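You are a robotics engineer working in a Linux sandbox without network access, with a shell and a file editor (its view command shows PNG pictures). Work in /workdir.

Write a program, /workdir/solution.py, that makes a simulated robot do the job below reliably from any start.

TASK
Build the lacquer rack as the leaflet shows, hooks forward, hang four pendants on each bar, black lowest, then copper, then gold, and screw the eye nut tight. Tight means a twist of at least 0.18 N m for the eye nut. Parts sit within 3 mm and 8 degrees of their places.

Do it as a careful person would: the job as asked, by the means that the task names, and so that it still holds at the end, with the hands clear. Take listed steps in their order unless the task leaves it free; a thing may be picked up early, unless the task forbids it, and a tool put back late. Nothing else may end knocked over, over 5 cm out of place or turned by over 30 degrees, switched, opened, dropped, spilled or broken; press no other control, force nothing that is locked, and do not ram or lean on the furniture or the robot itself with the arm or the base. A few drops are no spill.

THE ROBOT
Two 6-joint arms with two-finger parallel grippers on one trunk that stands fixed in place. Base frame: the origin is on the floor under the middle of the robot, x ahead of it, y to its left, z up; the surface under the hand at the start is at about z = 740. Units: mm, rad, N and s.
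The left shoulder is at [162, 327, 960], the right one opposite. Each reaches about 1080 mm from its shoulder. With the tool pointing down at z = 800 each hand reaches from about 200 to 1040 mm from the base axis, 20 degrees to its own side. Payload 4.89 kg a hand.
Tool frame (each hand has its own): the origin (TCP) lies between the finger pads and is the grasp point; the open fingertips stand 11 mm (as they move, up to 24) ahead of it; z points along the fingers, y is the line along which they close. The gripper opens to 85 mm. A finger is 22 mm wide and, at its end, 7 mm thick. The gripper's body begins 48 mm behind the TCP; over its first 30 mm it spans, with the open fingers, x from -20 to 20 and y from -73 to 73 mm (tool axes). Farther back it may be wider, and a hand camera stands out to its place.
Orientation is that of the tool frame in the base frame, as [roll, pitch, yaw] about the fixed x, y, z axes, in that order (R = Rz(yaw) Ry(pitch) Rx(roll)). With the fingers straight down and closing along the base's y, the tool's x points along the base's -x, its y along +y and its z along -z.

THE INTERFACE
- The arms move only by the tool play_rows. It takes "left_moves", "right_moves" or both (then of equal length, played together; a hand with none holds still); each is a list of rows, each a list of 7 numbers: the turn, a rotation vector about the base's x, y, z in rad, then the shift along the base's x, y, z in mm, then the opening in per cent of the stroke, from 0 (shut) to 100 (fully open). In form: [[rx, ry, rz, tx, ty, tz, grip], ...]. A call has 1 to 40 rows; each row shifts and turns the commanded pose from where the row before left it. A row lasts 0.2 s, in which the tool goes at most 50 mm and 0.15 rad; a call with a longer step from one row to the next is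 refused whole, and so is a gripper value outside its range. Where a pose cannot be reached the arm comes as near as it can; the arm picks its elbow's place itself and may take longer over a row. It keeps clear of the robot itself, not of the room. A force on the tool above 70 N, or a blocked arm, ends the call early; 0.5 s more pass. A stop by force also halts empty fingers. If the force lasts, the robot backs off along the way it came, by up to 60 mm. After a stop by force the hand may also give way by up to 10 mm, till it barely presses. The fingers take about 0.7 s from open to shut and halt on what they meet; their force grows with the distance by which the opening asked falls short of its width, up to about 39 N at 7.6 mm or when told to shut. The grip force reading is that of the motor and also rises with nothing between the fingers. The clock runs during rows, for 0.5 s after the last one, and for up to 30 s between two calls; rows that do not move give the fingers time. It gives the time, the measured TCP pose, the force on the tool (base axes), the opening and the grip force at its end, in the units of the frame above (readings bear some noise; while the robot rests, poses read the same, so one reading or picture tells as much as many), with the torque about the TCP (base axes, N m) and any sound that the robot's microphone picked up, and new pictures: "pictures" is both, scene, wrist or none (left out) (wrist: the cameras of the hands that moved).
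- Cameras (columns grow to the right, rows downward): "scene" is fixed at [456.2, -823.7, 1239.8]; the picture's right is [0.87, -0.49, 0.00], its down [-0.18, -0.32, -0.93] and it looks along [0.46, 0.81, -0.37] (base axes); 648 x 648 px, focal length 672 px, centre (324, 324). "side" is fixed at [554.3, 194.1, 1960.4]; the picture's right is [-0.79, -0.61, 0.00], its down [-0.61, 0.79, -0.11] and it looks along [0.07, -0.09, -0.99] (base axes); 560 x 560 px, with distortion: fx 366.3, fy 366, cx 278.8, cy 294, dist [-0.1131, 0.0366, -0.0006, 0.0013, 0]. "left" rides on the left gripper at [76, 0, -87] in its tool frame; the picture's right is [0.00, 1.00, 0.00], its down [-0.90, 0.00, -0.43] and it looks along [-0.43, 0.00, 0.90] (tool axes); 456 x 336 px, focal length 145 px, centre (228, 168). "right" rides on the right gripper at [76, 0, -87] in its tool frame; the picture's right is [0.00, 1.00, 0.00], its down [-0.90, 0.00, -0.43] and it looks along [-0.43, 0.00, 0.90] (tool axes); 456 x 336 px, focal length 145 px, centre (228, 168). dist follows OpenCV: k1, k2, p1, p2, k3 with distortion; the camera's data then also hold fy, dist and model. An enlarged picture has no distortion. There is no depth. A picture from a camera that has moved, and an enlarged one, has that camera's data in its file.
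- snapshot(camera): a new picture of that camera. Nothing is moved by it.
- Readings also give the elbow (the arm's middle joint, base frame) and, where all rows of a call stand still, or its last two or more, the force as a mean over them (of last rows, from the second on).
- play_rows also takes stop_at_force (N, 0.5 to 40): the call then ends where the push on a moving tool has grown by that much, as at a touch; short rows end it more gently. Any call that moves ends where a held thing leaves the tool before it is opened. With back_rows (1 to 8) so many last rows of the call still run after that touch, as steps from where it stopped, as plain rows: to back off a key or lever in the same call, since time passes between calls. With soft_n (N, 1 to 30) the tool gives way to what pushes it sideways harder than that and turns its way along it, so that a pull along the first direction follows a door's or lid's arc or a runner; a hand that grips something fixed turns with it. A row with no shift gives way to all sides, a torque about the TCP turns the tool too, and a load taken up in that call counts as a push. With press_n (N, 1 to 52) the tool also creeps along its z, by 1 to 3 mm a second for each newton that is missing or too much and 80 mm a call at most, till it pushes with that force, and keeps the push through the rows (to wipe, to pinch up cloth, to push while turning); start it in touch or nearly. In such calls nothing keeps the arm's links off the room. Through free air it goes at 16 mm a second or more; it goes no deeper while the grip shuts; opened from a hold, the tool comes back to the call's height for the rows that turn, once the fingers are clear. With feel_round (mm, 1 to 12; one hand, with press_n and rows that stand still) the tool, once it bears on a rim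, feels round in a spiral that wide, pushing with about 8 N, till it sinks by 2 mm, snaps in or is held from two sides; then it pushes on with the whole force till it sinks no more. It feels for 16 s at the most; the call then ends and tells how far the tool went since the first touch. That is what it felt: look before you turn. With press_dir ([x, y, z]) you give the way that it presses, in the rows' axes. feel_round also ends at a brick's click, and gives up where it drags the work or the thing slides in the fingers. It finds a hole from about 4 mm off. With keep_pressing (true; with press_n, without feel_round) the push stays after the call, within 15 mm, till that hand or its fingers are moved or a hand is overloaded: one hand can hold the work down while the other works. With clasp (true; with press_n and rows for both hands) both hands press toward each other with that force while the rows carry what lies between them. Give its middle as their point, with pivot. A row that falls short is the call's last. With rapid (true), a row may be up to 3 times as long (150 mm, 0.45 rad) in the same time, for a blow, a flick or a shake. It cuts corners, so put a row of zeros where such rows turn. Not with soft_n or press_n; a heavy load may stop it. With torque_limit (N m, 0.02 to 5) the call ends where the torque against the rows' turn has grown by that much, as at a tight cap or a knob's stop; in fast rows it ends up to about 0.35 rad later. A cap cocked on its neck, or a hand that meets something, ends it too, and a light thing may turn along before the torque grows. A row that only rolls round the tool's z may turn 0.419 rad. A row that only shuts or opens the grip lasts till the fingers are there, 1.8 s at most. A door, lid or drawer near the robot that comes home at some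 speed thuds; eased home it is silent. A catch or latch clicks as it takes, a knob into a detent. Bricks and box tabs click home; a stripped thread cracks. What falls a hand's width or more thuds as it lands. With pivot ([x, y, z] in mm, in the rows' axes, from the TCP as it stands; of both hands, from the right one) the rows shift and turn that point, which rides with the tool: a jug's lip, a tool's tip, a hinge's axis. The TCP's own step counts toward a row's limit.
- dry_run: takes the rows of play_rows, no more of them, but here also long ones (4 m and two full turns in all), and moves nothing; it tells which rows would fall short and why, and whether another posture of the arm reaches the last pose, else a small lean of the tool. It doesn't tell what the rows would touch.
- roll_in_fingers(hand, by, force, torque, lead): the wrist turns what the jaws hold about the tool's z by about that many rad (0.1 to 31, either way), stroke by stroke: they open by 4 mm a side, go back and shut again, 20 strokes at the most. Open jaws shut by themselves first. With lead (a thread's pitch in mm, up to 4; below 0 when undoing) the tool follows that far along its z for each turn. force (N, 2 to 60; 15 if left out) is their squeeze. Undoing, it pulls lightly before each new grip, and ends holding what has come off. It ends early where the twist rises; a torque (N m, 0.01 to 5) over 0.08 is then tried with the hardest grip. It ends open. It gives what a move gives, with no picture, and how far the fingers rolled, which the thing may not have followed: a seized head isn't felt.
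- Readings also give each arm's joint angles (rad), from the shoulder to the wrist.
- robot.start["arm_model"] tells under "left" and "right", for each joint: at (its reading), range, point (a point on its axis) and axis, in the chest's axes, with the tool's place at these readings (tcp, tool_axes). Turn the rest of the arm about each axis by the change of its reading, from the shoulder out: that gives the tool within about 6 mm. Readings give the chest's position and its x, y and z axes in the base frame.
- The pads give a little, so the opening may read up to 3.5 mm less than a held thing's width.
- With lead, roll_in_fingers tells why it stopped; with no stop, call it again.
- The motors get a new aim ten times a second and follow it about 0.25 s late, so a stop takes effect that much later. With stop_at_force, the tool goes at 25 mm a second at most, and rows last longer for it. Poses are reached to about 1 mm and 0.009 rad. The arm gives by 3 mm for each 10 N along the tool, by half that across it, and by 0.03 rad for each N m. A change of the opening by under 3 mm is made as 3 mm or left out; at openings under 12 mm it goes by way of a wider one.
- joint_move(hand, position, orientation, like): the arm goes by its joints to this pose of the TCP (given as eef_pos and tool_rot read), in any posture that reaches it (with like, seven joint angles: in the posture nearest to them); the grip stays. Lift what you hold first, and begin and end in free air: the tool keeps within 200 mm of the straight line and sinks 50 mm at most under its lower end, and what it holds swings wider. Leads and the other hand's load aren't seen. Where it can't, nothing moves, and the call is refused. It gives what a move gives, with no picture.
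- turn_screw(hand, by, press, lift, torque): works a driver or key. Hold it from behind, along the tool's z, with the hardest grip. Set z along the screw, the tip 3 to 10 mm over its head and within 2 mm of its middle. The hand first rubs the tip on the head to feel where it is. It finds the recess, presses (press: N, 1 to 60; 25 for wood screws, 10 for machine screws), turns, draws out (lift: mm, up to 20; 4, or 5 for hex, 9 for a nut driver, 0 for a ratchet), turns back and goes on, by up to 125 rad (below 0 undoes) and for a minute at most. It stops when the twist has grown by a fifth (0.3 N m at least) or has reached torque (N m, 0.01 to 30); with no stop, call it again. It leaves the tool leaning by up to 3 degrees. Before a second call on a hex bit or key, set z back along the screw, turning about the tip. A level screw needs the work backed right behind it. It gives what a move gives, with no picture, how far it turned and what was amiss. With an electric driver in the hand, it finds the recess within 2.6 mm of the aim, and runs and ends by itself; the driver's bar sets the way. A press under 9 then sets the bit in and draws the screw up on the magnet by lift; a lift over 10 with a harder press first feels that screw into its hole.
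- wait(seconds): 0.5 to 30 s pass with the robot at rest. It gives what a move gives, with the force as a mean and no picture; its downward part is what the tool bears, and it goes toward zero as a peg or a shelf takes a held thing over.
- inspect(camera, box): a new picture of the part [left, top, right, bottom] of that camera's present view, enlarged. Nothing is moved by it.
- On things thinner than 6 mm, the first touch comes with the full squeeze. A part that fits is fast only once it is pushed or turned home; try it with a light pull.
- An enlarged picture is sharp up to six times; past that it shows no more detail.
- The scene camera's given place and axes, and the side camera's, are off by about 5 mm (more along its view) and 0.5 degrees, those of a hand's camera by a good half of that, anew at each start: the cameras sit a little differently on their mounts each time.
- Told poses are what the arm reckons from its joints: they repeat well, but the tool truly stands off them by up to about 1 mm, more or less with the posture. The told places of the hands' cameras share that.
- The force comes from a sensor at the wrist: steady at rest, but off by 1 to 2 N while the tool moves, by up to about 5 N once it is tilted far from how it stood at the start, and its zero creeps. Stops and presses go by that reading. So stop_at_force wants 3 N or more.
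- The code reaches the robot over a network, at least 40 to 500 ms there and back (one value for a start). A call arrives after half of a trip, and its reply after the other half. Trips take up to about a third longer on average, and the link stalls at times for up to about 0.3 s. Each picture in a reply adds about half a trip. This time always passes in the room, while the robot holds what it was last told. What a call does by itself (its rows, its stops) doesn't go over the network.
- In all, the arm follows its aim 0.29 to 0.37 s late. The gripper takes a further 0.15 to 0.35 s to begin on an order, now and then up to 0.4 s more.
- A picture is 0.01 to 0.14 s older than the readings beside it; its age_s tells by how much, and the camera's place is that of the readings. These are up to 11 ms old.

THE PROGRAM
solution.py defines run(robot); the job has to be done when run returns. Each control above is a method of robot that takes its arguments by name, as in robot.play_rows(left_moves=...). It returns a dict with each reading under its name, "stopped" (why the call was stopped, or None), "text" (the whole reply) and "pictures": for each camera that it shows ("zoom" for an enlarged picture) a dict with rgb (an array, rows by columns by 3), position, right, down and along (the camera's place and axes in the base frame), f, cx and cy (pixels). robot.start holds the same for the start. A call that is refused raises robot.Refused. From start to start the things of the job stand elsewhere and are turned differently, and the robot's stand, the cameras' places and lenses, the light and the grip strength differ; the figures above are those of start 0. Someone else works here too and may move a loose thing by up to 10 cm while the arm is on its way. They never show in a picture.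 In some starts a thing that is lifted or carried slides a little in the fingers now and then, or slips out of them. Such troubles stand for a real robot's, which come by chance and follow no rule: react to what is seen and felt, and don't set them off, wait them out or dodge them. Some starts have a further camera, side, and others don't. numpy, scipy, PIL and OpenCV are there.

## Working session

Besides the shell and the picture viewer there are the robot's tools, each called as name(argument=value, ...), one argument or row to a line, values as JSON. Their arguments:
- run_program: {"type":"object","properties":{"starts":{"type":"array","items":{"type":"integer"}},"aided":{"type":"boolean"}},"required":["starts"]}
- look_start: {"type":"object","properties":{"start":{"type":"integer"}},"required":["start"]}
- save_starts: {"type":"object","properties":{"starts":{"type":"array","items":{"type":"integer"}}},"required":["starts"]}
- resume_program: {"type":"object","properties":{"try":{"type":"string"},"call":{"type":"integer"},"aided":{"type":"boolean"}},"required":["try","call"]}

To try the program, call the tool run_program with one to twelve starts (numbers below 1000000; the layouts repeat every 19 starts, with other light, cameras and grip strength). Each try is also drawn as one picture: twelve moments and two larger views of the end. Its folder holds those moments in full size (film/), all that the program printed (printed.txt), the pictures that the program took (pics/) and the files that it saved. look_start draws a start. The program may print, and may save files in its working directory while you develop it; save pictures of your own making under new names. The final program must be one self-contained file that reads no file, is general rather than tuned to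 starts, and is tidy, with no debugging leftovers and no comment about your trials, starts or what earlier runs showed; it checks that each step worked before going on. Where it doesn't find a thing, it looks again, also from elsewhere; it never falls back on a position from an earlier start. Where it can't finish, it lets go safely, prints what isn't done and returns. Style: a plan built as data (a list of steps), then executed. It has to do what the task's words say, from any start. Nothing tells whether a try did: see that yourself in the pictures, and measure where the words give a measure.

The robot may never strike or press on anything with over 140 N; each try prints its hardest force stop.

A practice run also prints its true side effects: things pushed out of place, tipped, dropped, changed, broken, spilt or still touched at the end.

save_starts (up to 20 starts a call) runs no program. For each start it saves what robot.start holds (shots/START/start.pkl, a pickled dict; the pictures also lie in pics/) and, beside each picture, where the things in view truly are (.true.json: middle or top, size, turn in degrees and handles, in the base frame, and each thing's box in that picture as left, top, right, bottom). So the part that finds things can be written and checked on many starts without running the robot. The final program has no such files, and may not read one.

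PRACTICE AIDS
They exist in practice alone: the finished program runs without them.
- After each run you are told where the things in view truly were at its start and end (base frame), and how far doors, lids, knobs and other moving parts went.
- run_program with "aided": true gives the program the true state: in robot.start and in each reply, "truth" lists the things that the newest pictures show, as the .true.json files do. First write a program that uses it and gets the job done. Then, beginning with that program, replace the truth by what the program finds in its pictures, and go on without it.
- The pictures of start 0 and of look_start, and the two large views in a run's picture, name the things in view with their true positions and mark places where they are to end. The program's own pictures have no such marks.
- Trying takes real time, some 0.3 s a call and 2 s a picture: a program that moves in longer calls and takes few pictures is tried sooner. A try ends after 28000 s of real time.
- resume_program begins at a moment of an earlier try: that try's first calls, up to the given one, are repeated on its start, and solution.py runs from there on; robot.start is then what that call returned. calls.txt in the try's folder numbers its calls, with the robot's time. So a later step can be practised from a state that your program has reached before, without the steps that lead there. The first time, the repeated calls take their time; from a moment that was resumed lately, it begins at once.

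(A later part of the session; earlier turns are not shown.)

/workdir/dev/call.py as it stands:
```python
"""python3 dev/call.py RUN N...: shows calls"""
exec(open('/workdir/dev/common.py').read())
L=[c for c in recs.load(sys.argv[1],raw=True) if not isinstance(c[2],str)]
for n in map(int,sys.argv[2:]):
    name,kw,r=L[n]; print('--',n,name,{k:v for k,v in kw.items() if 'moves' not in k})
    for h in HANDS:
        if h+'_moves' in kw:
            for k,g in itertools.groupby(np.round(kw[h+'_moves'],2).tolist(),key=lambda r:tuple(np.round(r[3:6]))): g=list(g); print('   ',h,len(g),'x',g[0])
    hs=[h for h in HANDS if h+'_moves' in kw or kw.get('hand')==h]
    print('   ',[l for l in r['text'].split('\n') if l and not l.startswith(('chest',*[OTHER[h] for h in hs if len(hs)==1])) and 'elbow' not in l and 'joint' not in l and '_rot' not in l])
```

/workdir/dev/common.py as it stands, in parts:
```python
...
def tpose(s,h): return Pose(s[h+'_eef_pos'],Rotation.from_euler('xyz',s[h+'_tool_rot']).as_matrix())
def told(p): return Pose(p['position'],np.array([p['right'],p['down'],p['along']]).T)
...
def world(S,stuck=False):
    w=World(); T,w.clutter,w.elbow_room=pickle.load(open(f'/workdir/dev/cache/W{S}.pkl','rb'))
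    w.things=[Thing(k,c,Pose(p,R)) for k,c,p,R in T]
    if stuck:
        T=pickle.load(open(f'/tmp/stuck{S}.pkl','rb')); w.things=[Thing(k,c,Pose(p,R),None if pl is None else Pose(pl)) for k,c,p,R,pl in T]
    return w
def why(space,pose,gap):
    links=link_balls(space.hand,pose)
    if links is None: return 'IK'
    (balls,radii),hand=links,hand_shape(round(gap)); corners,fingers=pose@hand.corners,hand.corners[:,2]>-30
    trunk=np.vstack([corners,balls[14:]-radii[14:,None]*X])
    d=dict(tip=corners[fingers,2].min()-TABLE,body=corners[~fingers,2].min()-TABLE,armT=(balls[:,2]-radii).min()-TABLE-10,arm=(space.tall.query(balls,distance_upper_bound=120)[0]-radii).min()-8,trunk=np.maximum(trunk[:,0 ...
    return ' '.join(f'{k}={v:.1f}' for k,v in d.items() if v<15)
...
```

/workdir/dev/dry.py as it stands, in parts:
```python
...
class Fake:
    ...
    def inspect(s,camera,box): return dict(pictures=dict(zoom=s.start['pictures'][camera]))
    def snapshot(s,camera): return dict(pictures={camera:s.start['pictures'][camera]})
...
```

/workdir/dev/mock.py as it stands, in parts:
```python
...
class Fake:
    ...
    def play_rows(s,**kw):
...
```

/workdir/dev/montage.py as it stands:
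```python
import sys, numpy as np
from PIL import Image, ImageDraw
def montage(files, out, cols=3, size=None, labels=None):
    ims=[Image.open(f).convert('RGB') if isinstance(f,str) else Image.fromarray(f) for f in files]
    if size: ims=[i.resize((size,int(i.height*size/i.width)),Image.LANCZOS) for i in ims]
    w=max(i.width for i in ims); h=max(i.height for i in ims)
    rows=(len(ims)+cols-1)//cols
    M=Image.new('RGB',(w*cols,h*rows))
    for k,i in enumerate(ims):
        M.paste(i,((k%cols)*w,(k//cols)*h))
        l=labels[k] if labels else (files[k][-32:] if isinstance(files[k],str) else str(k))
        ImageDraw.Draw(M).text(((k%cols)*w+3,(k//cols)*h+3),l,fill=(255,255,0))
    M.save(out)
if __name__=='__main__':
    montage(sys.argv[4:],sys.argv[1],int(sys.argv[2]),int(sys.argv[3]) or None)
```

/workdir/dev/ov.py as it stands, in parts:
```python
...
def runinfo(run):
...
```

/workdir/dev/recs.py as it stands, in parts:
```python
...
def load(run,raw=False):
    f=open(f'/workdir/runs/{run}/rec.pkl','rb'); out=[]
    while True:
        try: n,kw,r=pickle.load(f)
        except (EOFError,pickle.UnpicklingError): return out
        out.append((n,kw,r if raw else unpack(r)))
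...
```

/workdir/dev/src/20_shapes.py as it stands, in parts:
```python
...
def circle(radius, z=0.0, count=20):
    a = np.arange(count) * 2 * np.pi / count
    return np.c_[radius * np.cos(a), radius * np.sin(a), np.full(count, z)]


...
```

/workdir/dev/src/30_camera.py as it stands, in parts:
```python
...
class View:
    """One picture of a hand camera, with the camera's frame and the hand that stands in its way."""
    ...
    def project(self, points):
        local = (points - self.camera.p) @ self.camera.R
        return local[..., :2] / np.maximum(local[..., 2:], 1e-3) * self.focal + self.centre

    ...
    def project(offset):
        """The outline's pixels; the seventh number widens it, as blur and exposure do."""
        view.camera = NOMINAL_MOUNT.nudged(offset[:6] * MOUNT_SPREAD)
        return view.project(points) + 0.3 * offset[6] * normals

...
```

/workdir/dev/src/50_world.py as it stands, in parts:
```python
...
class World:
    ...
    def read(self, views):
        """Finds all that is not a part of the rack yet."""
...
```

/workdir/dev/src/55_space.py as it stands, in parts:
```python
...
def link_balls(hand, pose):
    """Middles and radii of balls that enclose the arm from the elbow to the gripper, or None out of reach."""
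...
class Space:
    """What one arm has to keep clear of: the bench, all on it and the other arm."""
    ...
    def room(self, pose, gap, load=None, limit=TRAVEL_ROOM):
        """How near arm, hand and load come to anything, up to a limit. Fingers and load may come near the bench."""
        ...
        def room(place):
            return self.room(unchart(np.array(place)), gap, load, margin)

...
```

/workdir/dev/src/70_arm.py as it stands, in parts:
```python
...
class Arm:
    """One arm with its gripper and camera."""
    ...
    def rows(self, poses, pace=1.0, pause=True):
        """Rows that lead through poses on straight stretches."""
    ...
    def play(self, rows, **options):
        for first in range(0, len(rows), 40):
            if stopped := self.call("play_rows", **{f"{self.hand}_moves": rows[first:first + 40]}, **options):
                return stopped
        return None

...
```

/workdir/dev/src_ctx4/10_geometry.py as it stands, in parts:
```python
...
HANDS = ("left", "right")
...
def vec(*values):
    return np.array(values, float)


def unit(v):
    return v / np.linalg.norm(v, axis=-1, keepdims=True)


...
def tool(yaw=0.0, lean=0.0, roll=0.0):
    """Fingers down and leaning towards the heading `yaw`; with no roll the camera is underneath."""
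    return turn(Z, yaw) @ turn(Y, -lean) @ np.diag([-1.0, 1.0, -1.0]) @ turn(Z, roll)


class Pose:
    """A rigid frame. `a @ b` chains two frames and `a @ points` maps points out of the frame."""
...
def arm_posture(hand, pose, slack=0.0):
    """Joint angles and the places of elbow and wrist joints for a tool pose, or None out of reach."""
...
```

```bash
cd /workdir; export OMP_NUM_THREADS=1 OPENBLAS_NUM_THREADS=1; python3 dev/call.py 018_start14 40 41 42 | cut -c1-700; python3 - <<'E'
exec(open('/workdir/dev/common.py').read())
L=[c for c in recs.load('018_start14',raw=True) if not isinstance(c[2],str)]
for n in (39,40,41,42,43):
    r=L[n][2]; T=tpose(r,'left'); print(n,T.p,T.R[:,2],np.array(r['left_joint angles']),arm_posture('left',T)[0], r['left_elbow'], r['right_eef_pos'])
E
```

```text
-- 40 play_rows {}
    left 2 x [0.0, -0.0, -0.0, 0.0, 0.0, 6.0, 0.0]
    left 1 x [0.0, 0.0, 0.0, 0.0, 0.0, 0.0, 0.0]
    left 33 x [0.0, -0.0, -0.0, -7.24, -2.02, 0.0, 0.0]
    left 1 x [0.0, 0.0, 0.0, 0.0, 0.0, 0.0, 0.0]
    left 2 x [0.0, -0.0, -0.0, 0.0, 0.0, -6.0, 0.0]
    left 1 x [0.0, 0.0, 0.0, 0.0, 0.0, 0.0, 0.0]
    ['time: 82.5', 'left_eef_pos: [621.0, -10.2, 834.9]', 'left_contact_force: [6.1, 1.8, 8.8]', 'left_ft_torque: [-0.13, -0.04, 0.34]', 'left_finger_gap: 8.0', 'left_gripper_force: 26.3']
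-- 41 play_rows {}
    left 1 x [0.0, 0.0, 0.0, 0.0, 0.0, 0.0, 42.35]
    ['time: 84.9', 'left_eef_pos: [620.3, -10.8, 836.1]', 'left_contact_force: [-1.1, 1.1, -0.2]', 'left_mean force: [-0.95, 1.07, -3.91]', 'left_ft_torque: [-0.12, -0.21, 0.07]', 'left_finger_gap: 36.0', 'left_gripper_force: 0.0']
-- 42 play_rows {}
    left 2 x [0.0, -0.0, -0.0, -6.66, 21.54, 26.77, 42.35]
    left 1 x [0.0, 0.0, 0.0, 0.0, 0.0, 0.0, 42.35]
    left 12 x [0.04, 0.08, 0.08, -8.92, 31.48, 13.36, 42.35]
    left 1 x [0.0, 0.0, 0.0, 0.0, 0.0, 0.0, 42.35]
    ['time: 89.0', 'left_eef_pos: [497.6, 409.8, 1035.1]', 'left_contact_force: [0.0, -0.6, -0.4]', 'left_ft_torque: [0.1, -0.03, 0.01]', 'left_finger_gap: 36.0', 'left_gripper_force: 0.0']
39 [855.4  54.9 820.6] [ 0.18 -0.62 -0.77] [ 0.11  0.98  0.    1.2   2.49  0.94 -1.07] [ 0.11  0.98  1.2   2.49  0.94 -1.07] [409.0, 375.1, 1198.1] [499.8, -410.5, 1050.1]
40 [621.  -10.2 834.9] [ 0.19 -0.62 -0.76] [ 0.27  0.65  0.    1.89  2.97  0.99 -0.88] [ 0.27  0.65  1.89  2.97  0.99 -0.88] [305.1, 345.1, 1299.1] [499.8, -410.5, 1050.1]
41 [620.3 -10.8 836.1] [ 0.19 -0.62 -0.76] [ 0.27  0.64  0.    1.89  2.96  1.   -0.89] [ 0.27  0.64  1.89  2.96  1.   -0.89] [303.2, 344.9, 1301.0] [499.8, -410.5, 1050.1]
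42 [ 497.6  409.8 1035.1] [-0.   -0.01 -1.  ] [-0.29 -0.14  0.    1.98  1.83  1.56 -0.29] [-0.29 -0.14  1.98  1.83  1.57 -0.29] [4.0, 396.1, 1381.0] [499.9, -410.4, 1050.1]
43 [ 500.   409.7 1049.8] [ 0.  0. -1.] [-0.28 -0.15  0.    1.95  1.8   1.57 -0.28] [-0.29 -0.15  1.95  1.8   1.57 -0.29] [1.9, 396.0, 1380.1] [499.8, -410.5, 1050.1]
```

```bash
cd /workdir; export OMP_NUM_THREADS=1 OPENBLAS_NUM_THREADS=1; sed -n 38,44p runs/018_start14/calls.txt | cut -c1-200; cat > solution.py <<'E'
import numpy as np
def run(robot):
    def show(r, tag):
        print(tag, r['time'], r['left_eef_pos'], r['left_contact_force'], r['left_finger_gap'], r['stopped'], [l for l in r['text'].split('\n') if ':' not in l[:25]])
    g = 0.0
    def go(rows, **k): 
        r = robot.play_rows(left_moves=[[0, 0, 0, *d, g] for d in rows], **k); return r
    print(robot.dry_run(left_moves=[[0,0,0,0,0,12,0],[0,0,0,-239,-66.6,0,0],[0,0,0,0,0,-12,0]])['text'][:600])
    show(go([(0,0,6)]*2+[(0,0,0)]), 'lift')
    for i in range(3): show(go([(-7.24,-2.02,0)]*11), 'slide')
    show(go([(0,0,0)]+[(0,0,-6)]*2+[(0,0,0)], pictures='both'), 'down')
    g = 42.35
    show(go([(0,0,0)]), 'open')
    show(robot.wait(seconds=3), 'wait')
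    show(go([(0,0,0)]*3, pictures='both'), 'still')
E
```

```text
38 72.0 s play_rows
39 73.7 s play_rows
40 82.5 s play_rows
41 84.9 s play_rows
42 89.0 s play_rows
43 90.3 s play_rows
44 92.4 s play_rows
```

resume_program(
  try="018_start14",
  call=39,
  aided=true,
)

```text
start 14: the program ran to its end; ended at 94 s after 9 calls; force stops 0; side effects: none; picture: runs/019_start14/film.png
truly, at the start (base frame, mm): rack foot middle [835.0, 36.0, 859.0], turned -74.0 degrees; spacer sleeve middle [947.0, 365.0, 767.0], turned -69.0 degrees; hook bar middle [701.0, 13.0, 748.0], turned -98.0 degrees; black fan pendant middle [755.0, 185.0, 770.0], turned -90.0 degrees; black fan pendant middle [791.0, -225.0, 770.0], turned -90.0 degrees; black fan pendant middle [863.0, 185.0, 770.0], turned -90.0 degrees; black fan pendant middle [899.0, -225.0, 770.0], turned -90.0 degrees; spacer sleeve middle [848.0, 253.0, 767.0], turned -75.0 degrees; hook bar middle [954.0, -35.0, 748.0], turned -89.0 degrees; copper fan pendant middle [755.0, -225.0, 770.0], turned -90.0 degrees; copper fan pendant middle [827.0, 185.0, 770.0], turned -90.0 degrees; copper fan pendant middle [863.0, -225.0, 770.0], turned -90.0 degrees; copper fan pendant middle [935.0, 185.0, 770.0], turned -90.0 degrees; spacer sleeve middle [794.0, -130.0, 767.0], turned 76.0 degrees; hook bar middle [1024.0, -20.0, 748.0], turned -90.0 degrees; gold fan pendant middle [791.0, 185.0, 770.0], turned -90.0 degrees
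truly, at the end (base frame, mm): rack foot middle [602.0, -29.0, 859.0], turned -73.0 degrees; spacer sleeve middle [947.0, 365.0, 767.0], turned -69.0 degrees; hook bar middle [646.0, 281.0, 748.0], turned -158.0 degrees; black fan pendant middle [755.0, 185.0, 770.0], turned -90.0 degrees; black fan pendant middle [791.0, -225.0, 770.0], turned -90.0 degrees; black fan pendant middle [863.0, 185.0, 770.0], turned -90.0 degrees; black fan pendant middle [899.0, -225.0, 770.0], turned -90.0 degrees; spacer sleeve middle [848.0, 253.0, 767.0], turned -75.0 degrees; hook bar middle [954.0, -35.0, 748.0], turned -89.0 degrees; copper fan pendant middle [755.0, -225.0, 770.0], turned -90.0 degrees; copper fan pendant middle [827.0, 185.0, 770.0], turned -90.0 degrees; copper fan pendant middle [863.0, -225.0, 770.0], turned -90.0 degrees; copper fan pendant middle [935.0, 185.0, 770.0], turned -90.0 degrees; spacer sleeve middle [794.0, -130.0, 767.0], turned 76.0 degrees; hook bar middle [1024.0, -20.0, 748.0], turned -90.0 degrees; gold fan pendant middle [791.0, 185.0, 770.0], turned -90.0 degrees
every row is in reach
lift 75.3 [856.4, 53.4, 826.1] [-1.0, 1.2, -21.6] 8.0 None ["left joints allow a turn about the tool's z of: [1.92, -4.014]"]
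slide 78.3 [777.0, 33.1, 833.4] [1.0, 2.0, -17.9] 8.0 None ["left joints allow a turn about the tool's z of: [1.92, -4.014]"]
slide 81.3 [698.6, 11.6, 835.0] [3.5, 1.5, -14.0] 8.0 None ["left joints allow a turn about the tool's z of: [2.094, -4.014]"]
slide 84.4 [621.2, -10.8, 835.7] [6.1, 3.3, -9.4] 8.0 None ["left joints allow a turn about the tool's z of: [2.094, -3.84]"]
down 86.0 [621.7, -10.5, 834.5] [5.0, 2.5, 12.8] 8.0 None ["left joints allow a turn about the tool's z of: [2.094, -3.84]"]
open 88.5 [622.0, -10.4, 834.7] [-0.8, 1.1, -0.5] 36.0 None ["left joints allow a turn about the tool's z of: [2.094, -3.84]"]
wait 92.2 [621.9, -10.4, 834.6] [-0.8, 0.9, -0.2] 36.0 None []
still 93.6 [621.9, -10.4, 834.6] [-0.8, 1.1, -0.5] 36.0 None ["left joints allow a turn about the tool's z of: [2.094, -3.84]"]
```

```bash
cd /workdir; ls runs/019_start14/pics runs/019_start14/film | head -30; python3 dev/montage.py dev/v/m1.png 2 600 $(ls runs/019_start14/pics/*scene.png | tail -1) $(ls runs/019_start14/pics/*left.png | tail -1)
```

```text
runs/019_start14/film:
00_0s.png
01_6s.png
02_23s.png
03_28s.png
04_33s.png
05_54s.png
06_60s.png
07_74s.png
08_81s.png
09_86s.png
10_94s.png
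11_94s.png

runs/019_start14/pics:
057_left.json
057_left.png
057_scene.json
057_scene.png
061_left.json
061_left.png
061_scene.json
061_scene.png
```

View /workdir/dev/v/m1.png

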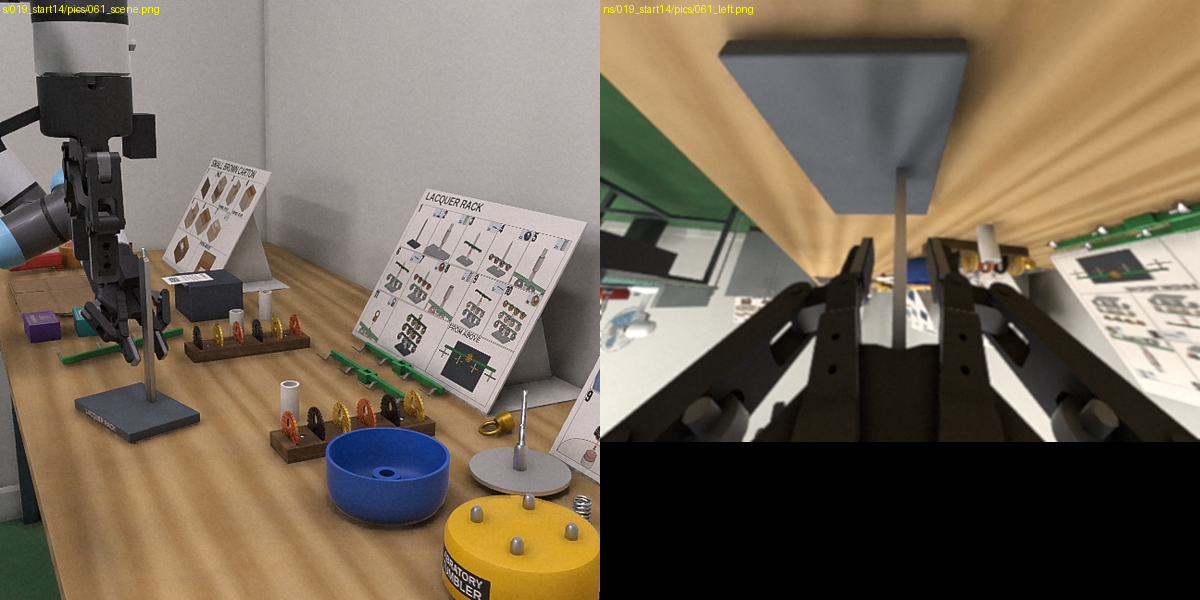

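```bash
cd /workdir; export OMP_NUM_THREADS=1 OPENBLAS_NUM_THREADS=1; grep -E "^\[(19[0-9]|20[0-9]) " runs/018_start4/trace.txt | cut -c1-140; cat > /tmp/a.py <<'E'
exec(open('/workdir/dev/ov.py').read())
V=runinfo('018_start4'); c=[k for k in V if 190<k<260]; print(c)
for n in (197,198): print([ (t['name'],t['centre'],t.get('yaw')) for t in V[n].truth if 'bar' in t['name'] and t['centre'][2]>800])
show([V[k].raw for k in c if k in (194,197,198)]+[V[k].raw for k in c if k>240][-6:-3],3)
E
python3 /tmp/a.py
```

```text
[191 396s]   fit see_seated sleeve m0.62 e0.00 n207 d (1.0,-0.9,-1.2) (0.0,0.0,0.0) at (569.3,26.0,754.8) 176.2
[191 396s] PICK bar (767,31,740) left w22 lean40>61 s14 -> (569,27,810)
[193 403s]   fit see_resting bar m0.93 e0.72 n224 d (1.1,1.5,0.0) (0.0,0.0,0.0) at (768.1,32.6,740.0) 150.7
[194 407s]    play l 8 {'stop_': 10} (762.2,22.1,768.0) F (0.5,0.1,-0.9) gap 38.3 
[195 409s]    play l 1 {} (762.2,22.1,768.0) F (0.4,-0.1,-0.9) gap 22.0 
[197 412s]   fit see_held bar m0.73 e0.72 n159 d (-0.1,-1.0,-2.4) (1.9,-0.1,-0.0) at (593.0,24.9,985.5) 176.3
[198 412s]   fit see_post post m0.28 e0.00 n108 d (0.6,0.1,-1.1) (0.0,0.0,0.0) at (568.8,27.0,738.9) 176.2
[200 423s]    play l 17 {'stop_': 15} (569.1,18.1,844.2) F (0.0,0.2,-0.6) gap 22.0 stopped in row 17 (left hand): the force on the tool chan
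[201 424s]    play l 2 {'stop_': 15} (569.1,18.1,844.2) F (-0.2,1.0,0.3) gap 22.0 stopped in row 2 (left hand): the force on the tool change
[202 426s]    play l 2 {'stop_': 15} (569.1,18.1,844.1) F (0.1,1.0,0.2) gap 22.0 stopped in row 2 (left hand): the force on the tool changed
[203 431s] TROUBLE the bar doesn't slide down the post
[205 436s]    play l 2 {'stop_': 10} (763.4,24.4,773.8) F (-2.1,1.3,5.7) gap 22.0 
[207 439s]    play l 1 {} (763.6,24.4,773.8) F (0.3,-0.1,-0.7) gap 38.3 
[209 441s]    play l 1 {} (740.5,-15.7,830.2) F (0.3,0.6,-1.4) gap 38.3 
[191, 193, 197, 198, 212, 213, 215, 216, 218, 219, 221, 222, 224, 225, 227, 228, 230, 231, 235, 236, 239, 240, 243, 246, 249, 253, 254, 259]
[('hook bar', [582.0, 25.0, 990.0], -94.0)]
[('hook bar', [582.0, 25.0, 990.0], -94.0)]
```

View /workdir/dev/v/m1.png

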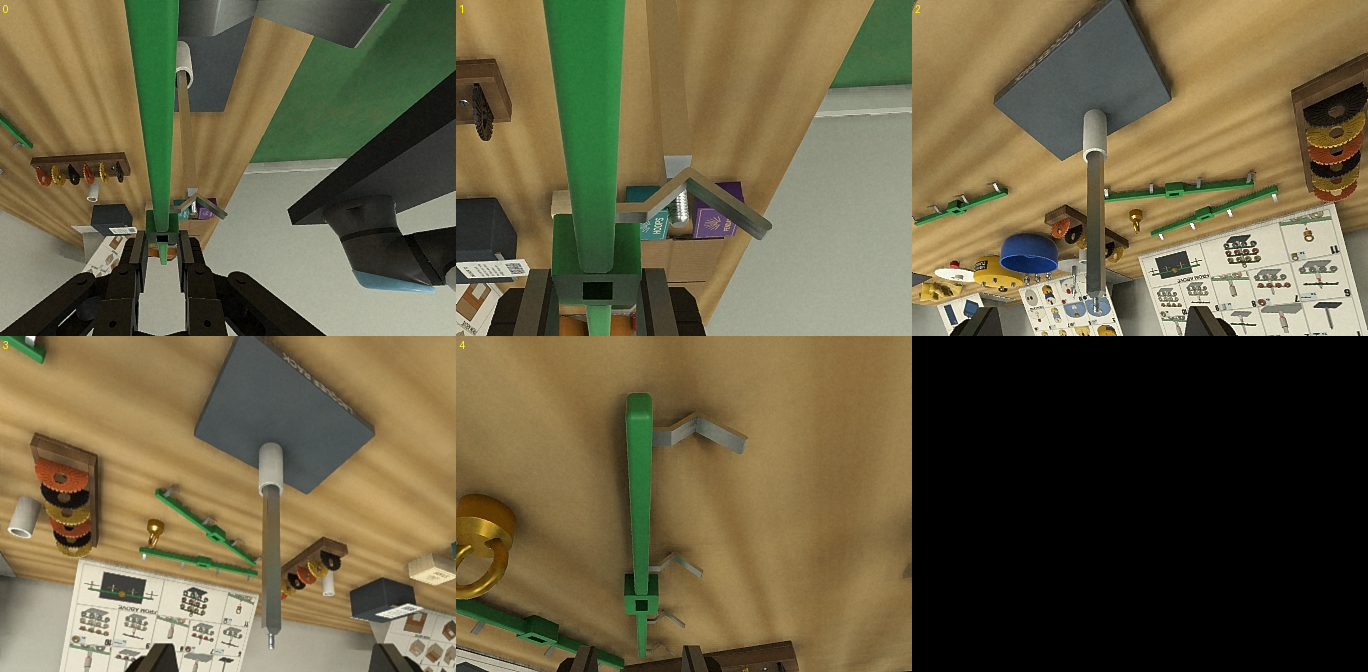

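```bash
cd /workdir; export OMP_NUM_THREADS=1 OPENBLAS_NUM_THREADS=1; for s in 0 14; do tail -26 runs/018_start$s/trace.txt | grep -v "see_seated" | cut -c1-170;  tail -14 runs/018_start$s/trace.txt | grep see_seated | awk '{printf "%s/%s ", $6,$8}'; echo; done; python3 - <<'E'
exec(open('/workdir/dev/common.py').read())
for s in (0,14):
  L=[c for c in recs.load(f'018_start{s}',raw=True) if not isinstance(c[2],str)]
  for n,(name,kw,r) in enumerate(L):
    if name=='roll_in_fingers': print(s,n,[l for l in r['text'].split('\n') if not l.startswith(('chest','left_','right_','left j','right j'))], r[kw['hand']+'_ft_torque'],r[kw['hand']+'_gripper_force'])
E
cat runs/018_start0/printed.txt | head; ls runs/018_start0
```

```text
[431 919s]    play r 15 {'stop_': 8} (579.5,-132.2,958.4) F (0.1,0.4,-0.8) gap 49.5 
[432 920s]    play r 1 {} (579.5,-132.2,958.4) F (0.5,0.7,-0.4) gap 60.4 
[434 922s] PICK nut (772,-60,740) right w26 lean0>0 s14 -> (619,-22,966)
[436 928s]   fit see_resting nut m0.88 e0.00 n232 d (-0.3,-0.4,0.0) (0.0,0.0,-1.2) at (771.3,-60.4,740.0) 42.7
[437 932s]    play r 8 {'stop_': 10} (772.6,-60.6,769.0) F (0.4,1.4,0.8) gap 44.6 
[438 935s]    play r 1 {} (772.7,-60.6,769.0) F (0.6,1.4,0.7) gap 26.1 
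[440 941s]   fit see_held nut m0.86 e0.00 n247 d (0.8,-0.1,-1.6) (0.0,0.2,1.1) at (635.2,-23.3,984.1) -94.6
[441 941s]   fit see_post post m0.85 e0.00 n30 d (-0.1,-0.7,-2.0) (0.0,0.0,0.0) at (617.4,-23.2,738.0) 174.4
[443 949s]    play r 5 {'press': 8, 'feel_': 4} (618.3,-22.7,1000.4) F (-1.9,0.7,1.1) gap 26.1 stopped in row 5 (right hand): it sank and bears again, or is held from two
[444 1015s]    roll r 0 {'by': 31, 'lead': 1, 'torqu': 0.28, 'force': 20} (619.1,-22.5,998.7) F (0.4,0.8,0.5) gap 39.3 
[445 1078s]    roll r 0 {'by': 31, 'lead': 1, 'torqu': 0.28, 'force': 20} (618.4,-22.9,996.5) F (0.5,1.1,0.4) gap 39.3 
[446 1115s]    roll r 0 {'by': 31, 'lead': 1, 'torqu': 0.28, 'force': 20} (618.9,-22.8,995.7) F (0.7,1.6,0.7) gap 38.9 the twist at the wrist rose to the torque asked for
[447 1117s]    play r 1 {} (618.9,-22.8,995.6) F (0.8,1.5,0.6) gap 43.9 
m0.92/n180 m0.94/n163 m0.90/n202 m0.94/n200 m0.87/n177 m0.79/n233 m0.94/n164 m0.85/n206 m0.93/n183 m0.87/n179 m0.83/n231 m0.93/n202 
[406 845s]    play r 14 {'stop_': 8} (628.5,-137.5,961.2) F (0.5,0.1,0.8) gap 49.6 
[407 847s]    play r 1 {} (628.6,-137.6,961.2) F (0.2,-0.2,1.0) gap 60.3 
[409 848s] PICK nut (801,1,740) left w26 lean0>0 s13 -> (625,-21,966)
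[412 855s]   fit see_resting nut m0.91 e0.00 n233 d (-1.1,-0.7,0.0) (0.0,0.0,1.0) at (799.5,0.5,740.0) -106.0
[413 859s]    play l 8 {'stop_': 10} (800.1,-0.1,768.8) F (-0.6,0.3,0.7) gap 44.4 
[414 861s]    play l 1 {} (800.0,-0.1,768.8) F (-0.6,0.0,0.5) gap 26.0 
[416 865s]   fit see_held nut m0.88 e0.00 n230 d (1.6,0.0,-1.7) (0.0,-1.0,1.6) at (642.9,-21.3,984.3) -86.4
[417 865s]   fit see_post post m0.93 e0.00 n27 d (-0.0,1.1,0.0) (0.0,0.0,0.0) at (625.1,-20.3,740.0) -163.1
[419 870s]    play l 5 {'press': 8, 'feel_': 4} (626.1,-20.2,1000.4) F (-0.5,0.1,1.3) gap 26.0 stopped in row 5 (left hand): it sank and bears again, or is held from two 
[420 938s]    roll l 0 {'by': 31, 'lead': 1, 'torqu': 0.28, 'force': 20} (625.9,-20.4,998.5) F (-0.2,0.0,0.5) gap 39.2 
[421 1004s]    roll l 0 {'by': 31, 'lead': 1, 'torqu': 0.28, 'force': 20} (625.8,-20.6,996.8) F (0.1,0.0,0.0) gap 39.2 
[422 1040s]    roll l 0 {'by': 31, 'lead': 1, 'torqu': 0.28, 'force': 20} (626.2,-20.7,997.0) F (-0.3,0.1,0.4) gap 40.0 the twist at the wrist rose to the torque asked fo
[423 1041s]    play l 1 {} (626.2,-20.7,997.0) F (-0.3,0.4,0.2) gap 44.0 
m0.95/n192 m0.91/n172 m0.88/n214 m0.91/n206 m0.85/n176 m0.87/n227 m0.89/n176 m0.86/n222 m0.96/n197 m0.92/n189 m0.79/n254 m0.92/n221 
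0 444 ['time: 1014.7', 'fingers rolled: 17.802', 'strokes: 7'] [-0.11, 0.08, 0.02] 0.0
0 445 ['time: 1077.7', 'fingers rolled: 15.708', 'strokes: 6'] [-0.16, 0.08, 0.01] 0.1
0 446 ['time: 1115.3', 'fingers rolled: 4.747', 'strokes: 4', 'stopped: the twist at the wrist rose to the torque asked for'] [-0.23, 0.12, 0.01] 0.0
14 420 ['time: 938.5', 'hardest press of base, trunk or arm so far: 45 N', 'stops so far: 2', 'fingers rolled: 18.85', 'strokes: 7'] [-0.01, -0.05, -0.06] 0.1
14 421 ['time: 1004.2', 'hardest press of base, trunk or arm so far: 45 N', 'stops so far: 2', 'fingers rolled: 15.708', 'strokes: 6'] [-0.02, -0.01, -0.04] 0.1
14 422 ['time: 1039.5', 'hardest press of base, trunk or arm so far: 45 N', 'stops so far: 2', 'fingers rolled: 3.159', 'strokes: 4', 'stopped: the twist at the wrist rose to the torque asked for'] [0.0, -0.05, -0.05] 0.0
clear the foot's way: something is in the way at the bar
lay the far parts within reach: the nut didn't stay where it was put
lay the far parts within reach: the nut didn't stay where it was put
The rack is built.
[455 calls, wall 1629 s, cpu 71 s, began 15:48:44]
calls.txt
film
film.png
pics
printed.txt
rec.pkl
solution.py
trace.txt
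```

```bash
cd /workdir; export OMP_NUM_THREADS=1 OPENBLAS_NUM_THREADS=1; python3 - <<'E'
exec(open('/workdir/dev/common.py').read())
import re
for s in (0,2,3,4,6,7,9,14):
  L=[c for c in recs.load(f'018_start{s}',raw=True) if not isinstance(c[2],str)]
  last=None; keys=set()
  for n,(name,kw,r) in enumerate(L):
    t=[l for l in r.get('text','').split('\n') if 'hardest' in l or 'heard' in l or 'sound' in l]
    if t and t!=last: print(s,n,name,t,{k:v for k,v in kw.items() if 'moves' not in k}); last=t
    keys|=set(r)
print([k for k in keys if not k.startswith(('left','right'))])
E
```

```text
4 300 play_rows ['heard: thud'] {}
14 198 play_rows ['hardest press of base, trunk or arm so far: 45 N'] {'stop_at_force': 15}
['3.00 times; it has an f, cx and cy of its own', '2.32 times; it has an f, cx and cy of its own', '4.07 times; it has an f, cx and cy of its own', '2.58 times; it has an f, cx and cy of its own', '4.47 times; it has an f, cx and cy of its own', 'the right forearm leant on something, up to 6 N', '3.90 times; it has an f, cx and cy of its own', '2.33 times; it has an f, cx and cy of its own', '4.00 times; it has an f, cx and cy of its own', '4.42 times; it has an f, cx and cy of its own', 'stopped', 'arm_model', '2.22 times; it has an f, cx and cy of its own', 'fingers rolled', '1.93 times; it has an f, cx and cy of its own', '4.54 times; it has an f, cx and cy of its own', '4.10 times; it has an f, cx and cy of its own', '3.53 times; it has an f, cx and cy of its own', '3.35 times; it has an f, cx and cy of its own', '2.30 times; it has an f, cx and cy of its own', '3.43 times; it has an f, cx and cy of its own', 'strokes', '2.31 times; it has an f, cx and cy of its own', '4.05 times; it has an f, cx and cy of its own', 'stopped in row 8 (right hand)',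 '4.51 times; it has an f, cx and cy of its own', '3.38 times; it has an f, cx and cy of its own', '2.92 times; it has an f, cx and cy of its own', '4.15 times; it has an f, cx and cy of its own', 'stopped in row 3 (right hand)', '1.95 times; it has an f, cx and cy of its own', 'the right forearm leant on something, up to 19 N', 'chest position', '4.30 times; it has an f, cx and cy of its own', '1.56 times; it has an f, cx and cy of its own', '1.84 times; it has an f, cx and cy of its own', '3.39 times; it has an f, cx and cy of its own', '2.04 times; it has an f, cx and cy of its own', '1.58 times; it has an f, cx and cy of its own', 'the left tool went since the first touch', 'text', '3.02 times; it has an f, cx and cy of its own', '3.48 times; it has an f, cx and cy of its own', '2.95 times; it has an f, cx and cy of its own', 'the right forearm leant on something, up to 23 N', '1.60 times; it has an f, cx and cy of its own', '3.33 times; it has an f, cx and cy of its own', '2.18 times; it has an f, cx and cy of its own', '1.17 times; it has an f, cx and cy of its own', 'the right forearm leant on something, up to 58 N', '2.28 times; it has an f, cx and cy of its own', '4.48 times; it has an f, cx and cy of its own', '1.87 times; it has an f, cx and cy of its own', '4.18 times; it has an f, cx and cy of its own', 'the right forearm leant on something, up to 65 N', 'time', '1.34 times; it has an f, cx and cy of its own', '1.39 times; it has an f, cx and cy of its own', '3.86 times; it has an f, cx and cy of its own', 'hardest press of base, trunk or arm so far', '2.27 times; it has an f, cx and cy of its own', '1.27 times; it has an f, cx and cy of its own', '4.60 times; it has an f, cx and cy of its own', '1.83 times; it has an f, cx and cy of its own', '4.61 times; it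 has an f, cx and cy of its own', '4.03 times; it has an f, cx and cy of its own', 'stops so far', '4.56 times; it has an f, cx and cy of its own', 'stopped in row 22 (right hand)', '2.26 times; it has an f, cx and cy of its own', '1.91 times; it has an f, cx and cy of its own', 'chest axes', '2.96 times; it has an f, cx and cy of its own', '4.65 times; it has an f, cx and cy of its own', '2.12 times; it has an f, cx and cy of its own', 'pictures', '2.11 times; it has an f, cx and cy of its own', 'stopped in row 5 (left hand)', '2.97 times; it has an f, cx and cy of its own', '4.14 times; it has an f, cx and cy of its own', 'truth', '2.29 times; it has an f, cx and cy of its own', '4.20 times; it has an f, cx and cy of its own', '2.00 times; it has an f, cx and cy of its own']
```

```bash
cd /workdir; export OMP_NUM_THREADS=1 OPENBLAS_NUM_THREADS=1; python3 - <<'E'
exec(open('/workdir/dev/common.py').read())
for s in (0,2,3,4,6,7,9,14):
  L=[c for c in recs.load(f'018_start{s}',raw=True) if not isinstance(c[2],str)]
  for n,(name,kw,r) in enumerate(L):
    t=[l for l in r.get('text','').split('\n') if 'leant' in l]
    if t:
        print(s,n,name,t[0][:150],{k:v for k,v in kw.items() if 'moves' not in k},[k for k in kw if 'moves' in k])
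        for h in HANDS: T=tpose(r,h); print('    ',h,T.p,T.R[:,2],'elbow',r[h+'_elbow'],np.array(r[h+'_joint angles']))
E
grep -E "^\[(19[0-9]|20[0-2]) " runs/018_start14/trace.txt | cut -c1-140
```

```text
14 198 play_rows the right forearm leant on something, up to 58 N {'stop_at_force': 15} ['right_moves']
     left [ 499.7  409.4 1049.8] [-0.  0. -1.] elbow [3.0, 396.2, 1379.9] [-0.28 -0.15  0.    1.94  1.8   1.57 -0.29]
     right [624.3 -12.9 813.9] [ 0.19 -0.62 -0.76] elbow [313.0, -220.9, 1237.2] [0.65 0.86 0.   1.28 1.86 2.23 2.01]
14 199 play_rows the right forearm leant on something, up to 65 N {'stop_at_force': 15} ['right_moves']
     left [ 499.7  409.3 1049.8] [-0.  0. -1.] elbow [1.9, 395.8, 1379.9] [-0.28 -0.15  0.    1.94  1.8   1.57 -0.29]
     right [625.1 -12.5 811.1] [ 0.2  -0.62 -0.76] elbow [313.9, -219.9, 1236.1] [0.65 0.86 0.   1.28 1.87 2.23 2.02]
14 200 play_rows the right forearm leant on something, up to 23 N {'stop_at_force': 15} ['right_moves']
     left [ 499.2  409.3 1050. ] [-0.  0. -1.] elbow [1.9, 395.8, 1379.9] [-0.28 -0.15  0.    1.94  1.8   1.57 -0.29]
     right [626.3 -12.  804.3] [ 0.2  -0.62 -0.76] elbow [317.1, -217.0, 1231.0] [0.65 0.88 0.   1.28 1.88 2.23 2.01]
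14 201 play_rows the right forearm leant on something, up to 19 N {} ['right_moves']
     left [ 499.6  409.2 1049.8] [-0.  0. -1.] elbow [1.9, 395.8, 1379.9] [-0.28 -0.15  0.    1.94  1.8   1.57 -0.29]
     right [626.3 -11.9 804.3] [ 0.2  -0.62 -0.76] elbow [317.0, -218.1, 1230.9] [0.65 0.88 0.   1.28 1.88 2.23 2.01]
14 202 play_rows the right forearm leant on something, up to 6 N {} ['right_moves']
     left [ 499.8  409.3 1049.7] [-0.  0. -1.] elbow [1.9, 395.8, 1379.9] [-0.28 -0.15  0.    1.94  1.8   1.57 -0.29]
     right [610.4  33.8 857. ] [ 0.2  -0.62 -0.76] elbow [301.0, -206.0, 1237.1] [0.7  0.86 0.   1.14 1.69 2.21 2.08]
[191 376s]   fit see_resting sleeve m0.95 e0.00 n220 d (1.0,0.7,0.0) (0.0,0.0,0.0) at (796.6,-130.8,740.0) 0.0
[192 380s]    play r 8 {'stop_': 10} (787.4,-131.4,786.7) F (0.3,-0.7,-0.1) gap 42.4 
[193 382s]    play r 1 {} (787.4,-131.4,786.7) F (0.4,-0.7,0.1) gap 25.2 
[195 387s]   fit see_held sleeve m0.75 e0.00 n133 d (-0.2,0.6,0.6) (0.3,0.1,0.0) at (624.6,-20.7,985.1) -72.9
[196 387s]   fit see_post post m0.51 e0.00 n116 d (0.6,0.2,-0.1) (0.0,0.0,0.0) at (625.7,-21.2,739.9) -163.1
[198 399s]    play r 22 {'stop_': 15} (624.3,-12.9,813.9) F (1.2,-0.5,0.0) gap 25.2 stopped in row 22 (right hand): the arm was blocked (for
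[199 400s]    play r 3 {'stop_': 15} (625.1,-12.5,811.1) F (0.7,0.0,-0.1) gap 25.2 stopped in row 3 (right hand): the arm was blocked; the c
[200 402s]    play r 2 {'stop_': 15} (626.3,-12.0,804.3) F (1.2,-2.5,8.0) gap 25.2 
[201 405s]    play r 1 {} (626.3,-11.9,804.3) F (1.4,0.6,0.1) gap 42.4 
```

```bash
cd /workdir; export OMP_NUM_THREADS=1 OPENBLAS_NUM_THREADS=1; python3 - <<'E'
exec(open('/workdir/dev/common.py').read())
L=[c for c in recs.load(f'018_start14',raw=True) if not isinstance(c[2],str)]
for n in (198,199,200,202):
    r=L[n][2]; T=tpose(r,'right'); j,P=arm_posture('right',T); print(n,P.round().tolist(), r['right_elbow'])
    b,rad=link_balls('right',T); post=np.array([(625,-21.5,z) for z in range(760,979,2)])
    d=np.linalg.norm(b[:,None]-post,axis=2); i,k=np.unravel_index(d.argmin(),d.shape); print('  post',d.min(),i,b[i],post[k], 'lowest',(b[:,2]-rad).min())
    print([l for l in r['text'].split('\n') if 'leant' in l or 'stopped' in l])
print([(t['name'],t['centre']) for t in L[196][2]['truth']])
E
ls runs/018_start14/film
```

```text
198 [[317.0, -226.0, 1237.0], [581.0, -28.0, 1025.0], [500.0, 79.0, 1025.0], [577.0, 137.0, 998.0]] [313.0, -220.9, 1237.2]
  post 61.37081262148926 14 [ 593.07  -43.7  1025.48] [625.  -21.5 978. ] lowest 900.7479864726631
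['the right forearm leant on something, up to 58 N', 'stopped in row 22 (right hand): the arm was blocked (forearm on something outside); the commanded pose is now the measured one']
199 [[318.0, -225.0, 1236.0], [581.0, -27.0, 1022.0], [500.0, 80.0, 1022.0], [577.0, 138.0, 995.0]] [313.9, -219.9, 1236.1]
  post 58.79210990299891 14 [ 592.64  -43.35 1021.95] [625.  -21.5 978. ] lowest 897.7122862883836
['the right forearm leant on something, up to 65 N', 'stopped in row 3 (right hand): the arm was blocked; the commanded pose is now the measured one']
200 [[321.0, -223.0, 1231.0], [583.0, -26.0, 1015.0], [502.0, 81.0, 1015.0], [579.0, 139.0, 988.0]] [317.1, -217.0, 1231.0]
  post 52.19726303922183 14 [ 594.73  -41.95 1015.29] [625.  -21.5 978. ] lowest 890.5866254151091
['the right forearm leant on something, up to 23 N']
202 [[306.0, -211.0, 1237.0], [577.0, 19.0, 1073.0], [490.0, 121.0, 1073.0], [562.0, 183.0, 1042.0]] [301.0, -206.0, 1237.1]
  post 104.07001527850774 14 [ 589.64    3.85 1072.54] [625.  -21.5 978. ] lowest 944.2857290069703
['the right forearm leant on something, up to 6 N']
[('rack foot', [601.0, -28.0, 859.0]), ('spacer sleeve', [947.0, 365.0, 767.0]), ('hook bar', [646.0, 281.0, 748.0]), ('black fan pendant', [755.0, 185.0, 770.0]), ('black fan pendant', [791.0, -225.0, 770.0]), ('black fan pendant', [863.0, 185.0, 770.0]), ('black fan pendant', [899.0, -225.0, 770.0]), ('spacer sleeve', [848.0, 253.0, 767.0]), ('hook bar', [918.0, 19.0, 748.0]), ('copper fan pendant', [755.0, -225.0, 770.0]), ('copper fan pendant', [827.0, 185.0, 770.0]), ('copper fan pendant', [863.0, -225.0, 770.0]), ('copper fan pendant', [935.0, 185.0, 770.0]), ('spacer sleeve', [624.0, -20.0, 1012.0]), ('hook bar', [634.0, -360.0, 748.0]), ('gold fan pendant', [791.0, 185.0, 770.0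])]
00_0s.png
01_48s.png
02_74s.png
03_123s.png
04_162s.png
05_240s.png
06_307s.png
07_424s.png
08_528s.png
09_733s.png
10_859s.png
11_1055s.png
```

```bash
cd /workdir; cat dev/src/*.py > solution.py; cat >> solution.py <<'E'
import pickle
def run(robot):
    out = []
    def keep(p, cam): out.append((cam, {k: np.array(v) if k != 'rgb' else v for k, v in p.items() if k in ('rgb','position','right','down','along','f','cx','cy')}))
    keep(robot.snapshot(camera='scene')['pictures']['scene'], 'scene')
    keep(robot.inspect(camera='scene', box=[0, 60, 330, 390])['pictures']['zoom'], 'zoom')
    readings = dict(robot.start); readings_r = dict(readings)
    class R: start = dict(pictures=dict(left=None)); Refused = robot.Refused; play_rows = robot.play_rows
    arm = Arm(R, 'left', readings)
    for pose in (Pose((760, 330, 1050), tool(-60, 50)), Pose((780, 130, 1040), tool(-110, 60)), Pose((790, 10, 1040), tool(-120, 62))):
        print(arm.play(arm.rows([pose], 0.6)), arm.pose.p)
        keep(robot.snapshot(camera='left')['pictures']['left'], 'left')
    pickle.dump((out, {k: v for k, v in readings.items() if k != 'pictures'}), open('o.pkl', 'wb'))
E
export OMP_NUM_THREADS=1; python3 - <<'E'
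exec(open('/workdir/dev/common.py').read())
w=world(14); T=Pose((624.3,-12.9,813.9),tool(-73,40))
sp=Space(w,'left',T)
for pose in (Pose((760, 330, 1050), tool(-60, 50)), Pose((780, 130, 1040), tool(-110, 60)), Pose((790, 10, 1040), tool(-120, 62))): print(sp.room(pose,85),why(sp,pose,85))
E
```

```text
15.0 
15.0 
-100.0 IK
```

```bash
cd /workdir; sed -i 's/, Pose((790, 10, 1040), tool(-120, 62))):/):/' solution.py; tail -5 solution.py
```

```text
    arm = Arm(R, 'left', readings)
    for pose in (Pose((760, 330, 1050), tool(-60, 50)), Pose((780, 130, 1040), tool(-110, 60))):
        print(arm.play(arm.rows([pose], 0.6)), arm.pose.p)
        keep(robot.snapshot(camera='left')['pictures']['left'], 'left')
    pickle.dump((out, {k: v for k, v in readings.items() if k != 'pictures'}), open('o.pkl', 'wb'))
```

resume_program(
  try="018_start14",
  call=199,
  aided=true,
)

```text
start 14: the program ran to its end; ended at 412 s after 6 calls; force stops 0; side effects: rack foot is still touched; rack sleeve2 is still touched; picture: runs/020_start14/film.png
truly, at the start (base frame, mm): rack foot middle [835.0, 36.0, 859.0], turned -74.0 degrees; spacer sleeve middle [947.0, 365.0, 767.0], turned -69.0 degrees; hook bar middle [701.0, 13.0, 748.0], turned -98.0 degrees; black fan pendant middle [755.0, 185.0, 770.0], turned -90.0 degrees; black fan pendant middle [791.0, -225.0, 770.0], turned -90.0 degrees; black fan pendant middle [863.0, 185.0, 770.0], turned -90.0 degrees; black fan pendant middle [899.0, -225.0, 770.0], turned -90.0 degrees; spacer sleeve middle [848.0, 253.0, 767.0], turned -75.0 degrees; hook bar middle [954.0, -35.0, 748.0], turned -89.0 degrees; copper fan pendant middle [755.0, -225.0, 770.0], turned -90.0 degrees; copper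 fan pendant middle [827.0, 185.0, 770.0], turned -90.0 degrees; copper fan pendant middle [863.0, -225.0, 770.0], turned -90.0 degrees; copper fan pendant middle [935.0, 185.0, 770.0], turned -90.0 degrees; spacer sleeve middle [794.0, -130.0, 767.0], turned 76.0 degrees; hook bar middle [1024.0, -20.0, 748.0], turned -90.0 degrees; gold fan pendant middle [791.0, 185.0, 770.0], turned -90.0 degrees
truly, at the end (base frame, mm): rack foot middle [601.0, -27.0, 859.0], turned -74.0 degrees; spacer sleeve middle [947.0, 365.0, 767.0], turned -69.0 degrees; hook bar middle [646.0, 281.0, 748.0], turned -158.0 degrees; black fan pendant middle [755.0, 185.0, 770.0], turned -90.0 degrees; black fan pendant middle [791.0, -225.0, 770.0], turned -90.0 degrees; black fan pendant middle [863.0, 185.0, 770.0], turned -90.0 degrees; black fan pendant middle [899.0, -225.0, 770.0], turned -90.0 degrees; spacer sleeve middle [848.0, 253.0, 767.0], turned -75.0 degrees; hook bar middle [907.0, -17.0, 748.0], turned -135.0 degrees; copper fan pendant middle [755.0, -225.0, 770.0], turned -90.0 degrees; copper fan pendant middle [827.0, 185.0, 770.0], turned -90.0 degrees; copper fan pendant middle [863.0, -225.0, 770.0], turned -90.0 degrees; copper fan pendant middle [935.0, 185.0, 770.0], turned -90.0 degrees; spacer sleeve middle [625.0, -20.0, 797.0], turned 3.0 degrees; hook bar middle [635.0, -360.0, 748.0], turned -90.0 degrees; gold fan pendant middle [791.0, 185.0, 770.0], turned -90.0 degrees
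None [ 759.2  329.6 1050.5]
None [ 779.8  130.6 1039.9]
```

```bash
cd /workdir; export OMP_NUM_THREADS=1; cat > /tmp/a.py <<'E'
exec(open('/workdir/dev/common.py').read())
out,r=pickle.load(open('/workdir/runs/020_start14/o.pkl','rb')); T=tpose(r,'right'); b,rad=link_balls('right',T); ims=[]
for cam,p in out[1:]:
    v=View(p,told(p)); k=1 if cam=='zoom' else 3; im=cv2.resize(p['rgb'],None,fx=k,fy=k,interpolation=cv2.INTER_CUBIC)
    for i in (10,13,14,17,21,24,27):
        d=(b[i]-v.camera.p); u=unit(np.cross(d,Z)); w=unit(np.cross(d,u)); a=np.linspace(0,6.3,60)[:,None]
        for q in (v.project(b[i]+rad[i]*(np.cos(a)*u+np.sin(a)*w))+.5)*k: cv2.circle(im,tuple(map(int,q)),1,(255,0,255),-1)
    q=(v.project(vec(625,-21.5,978))+.5)*k; cv2.circle(im,tuple(map(int,q)),3,(255,255,0),-1)
    if k==3: x,y=np.clip(q.astype(int)-(324,324),0,(1368-648,1008-648)); im=im[y:y+648,x:x+648]
    ims.append(im)
montage(ims,'/workdir/dev/v/m1.png',3,520)
E
python3 /tmp/a.py
```

```text
(no output)
```

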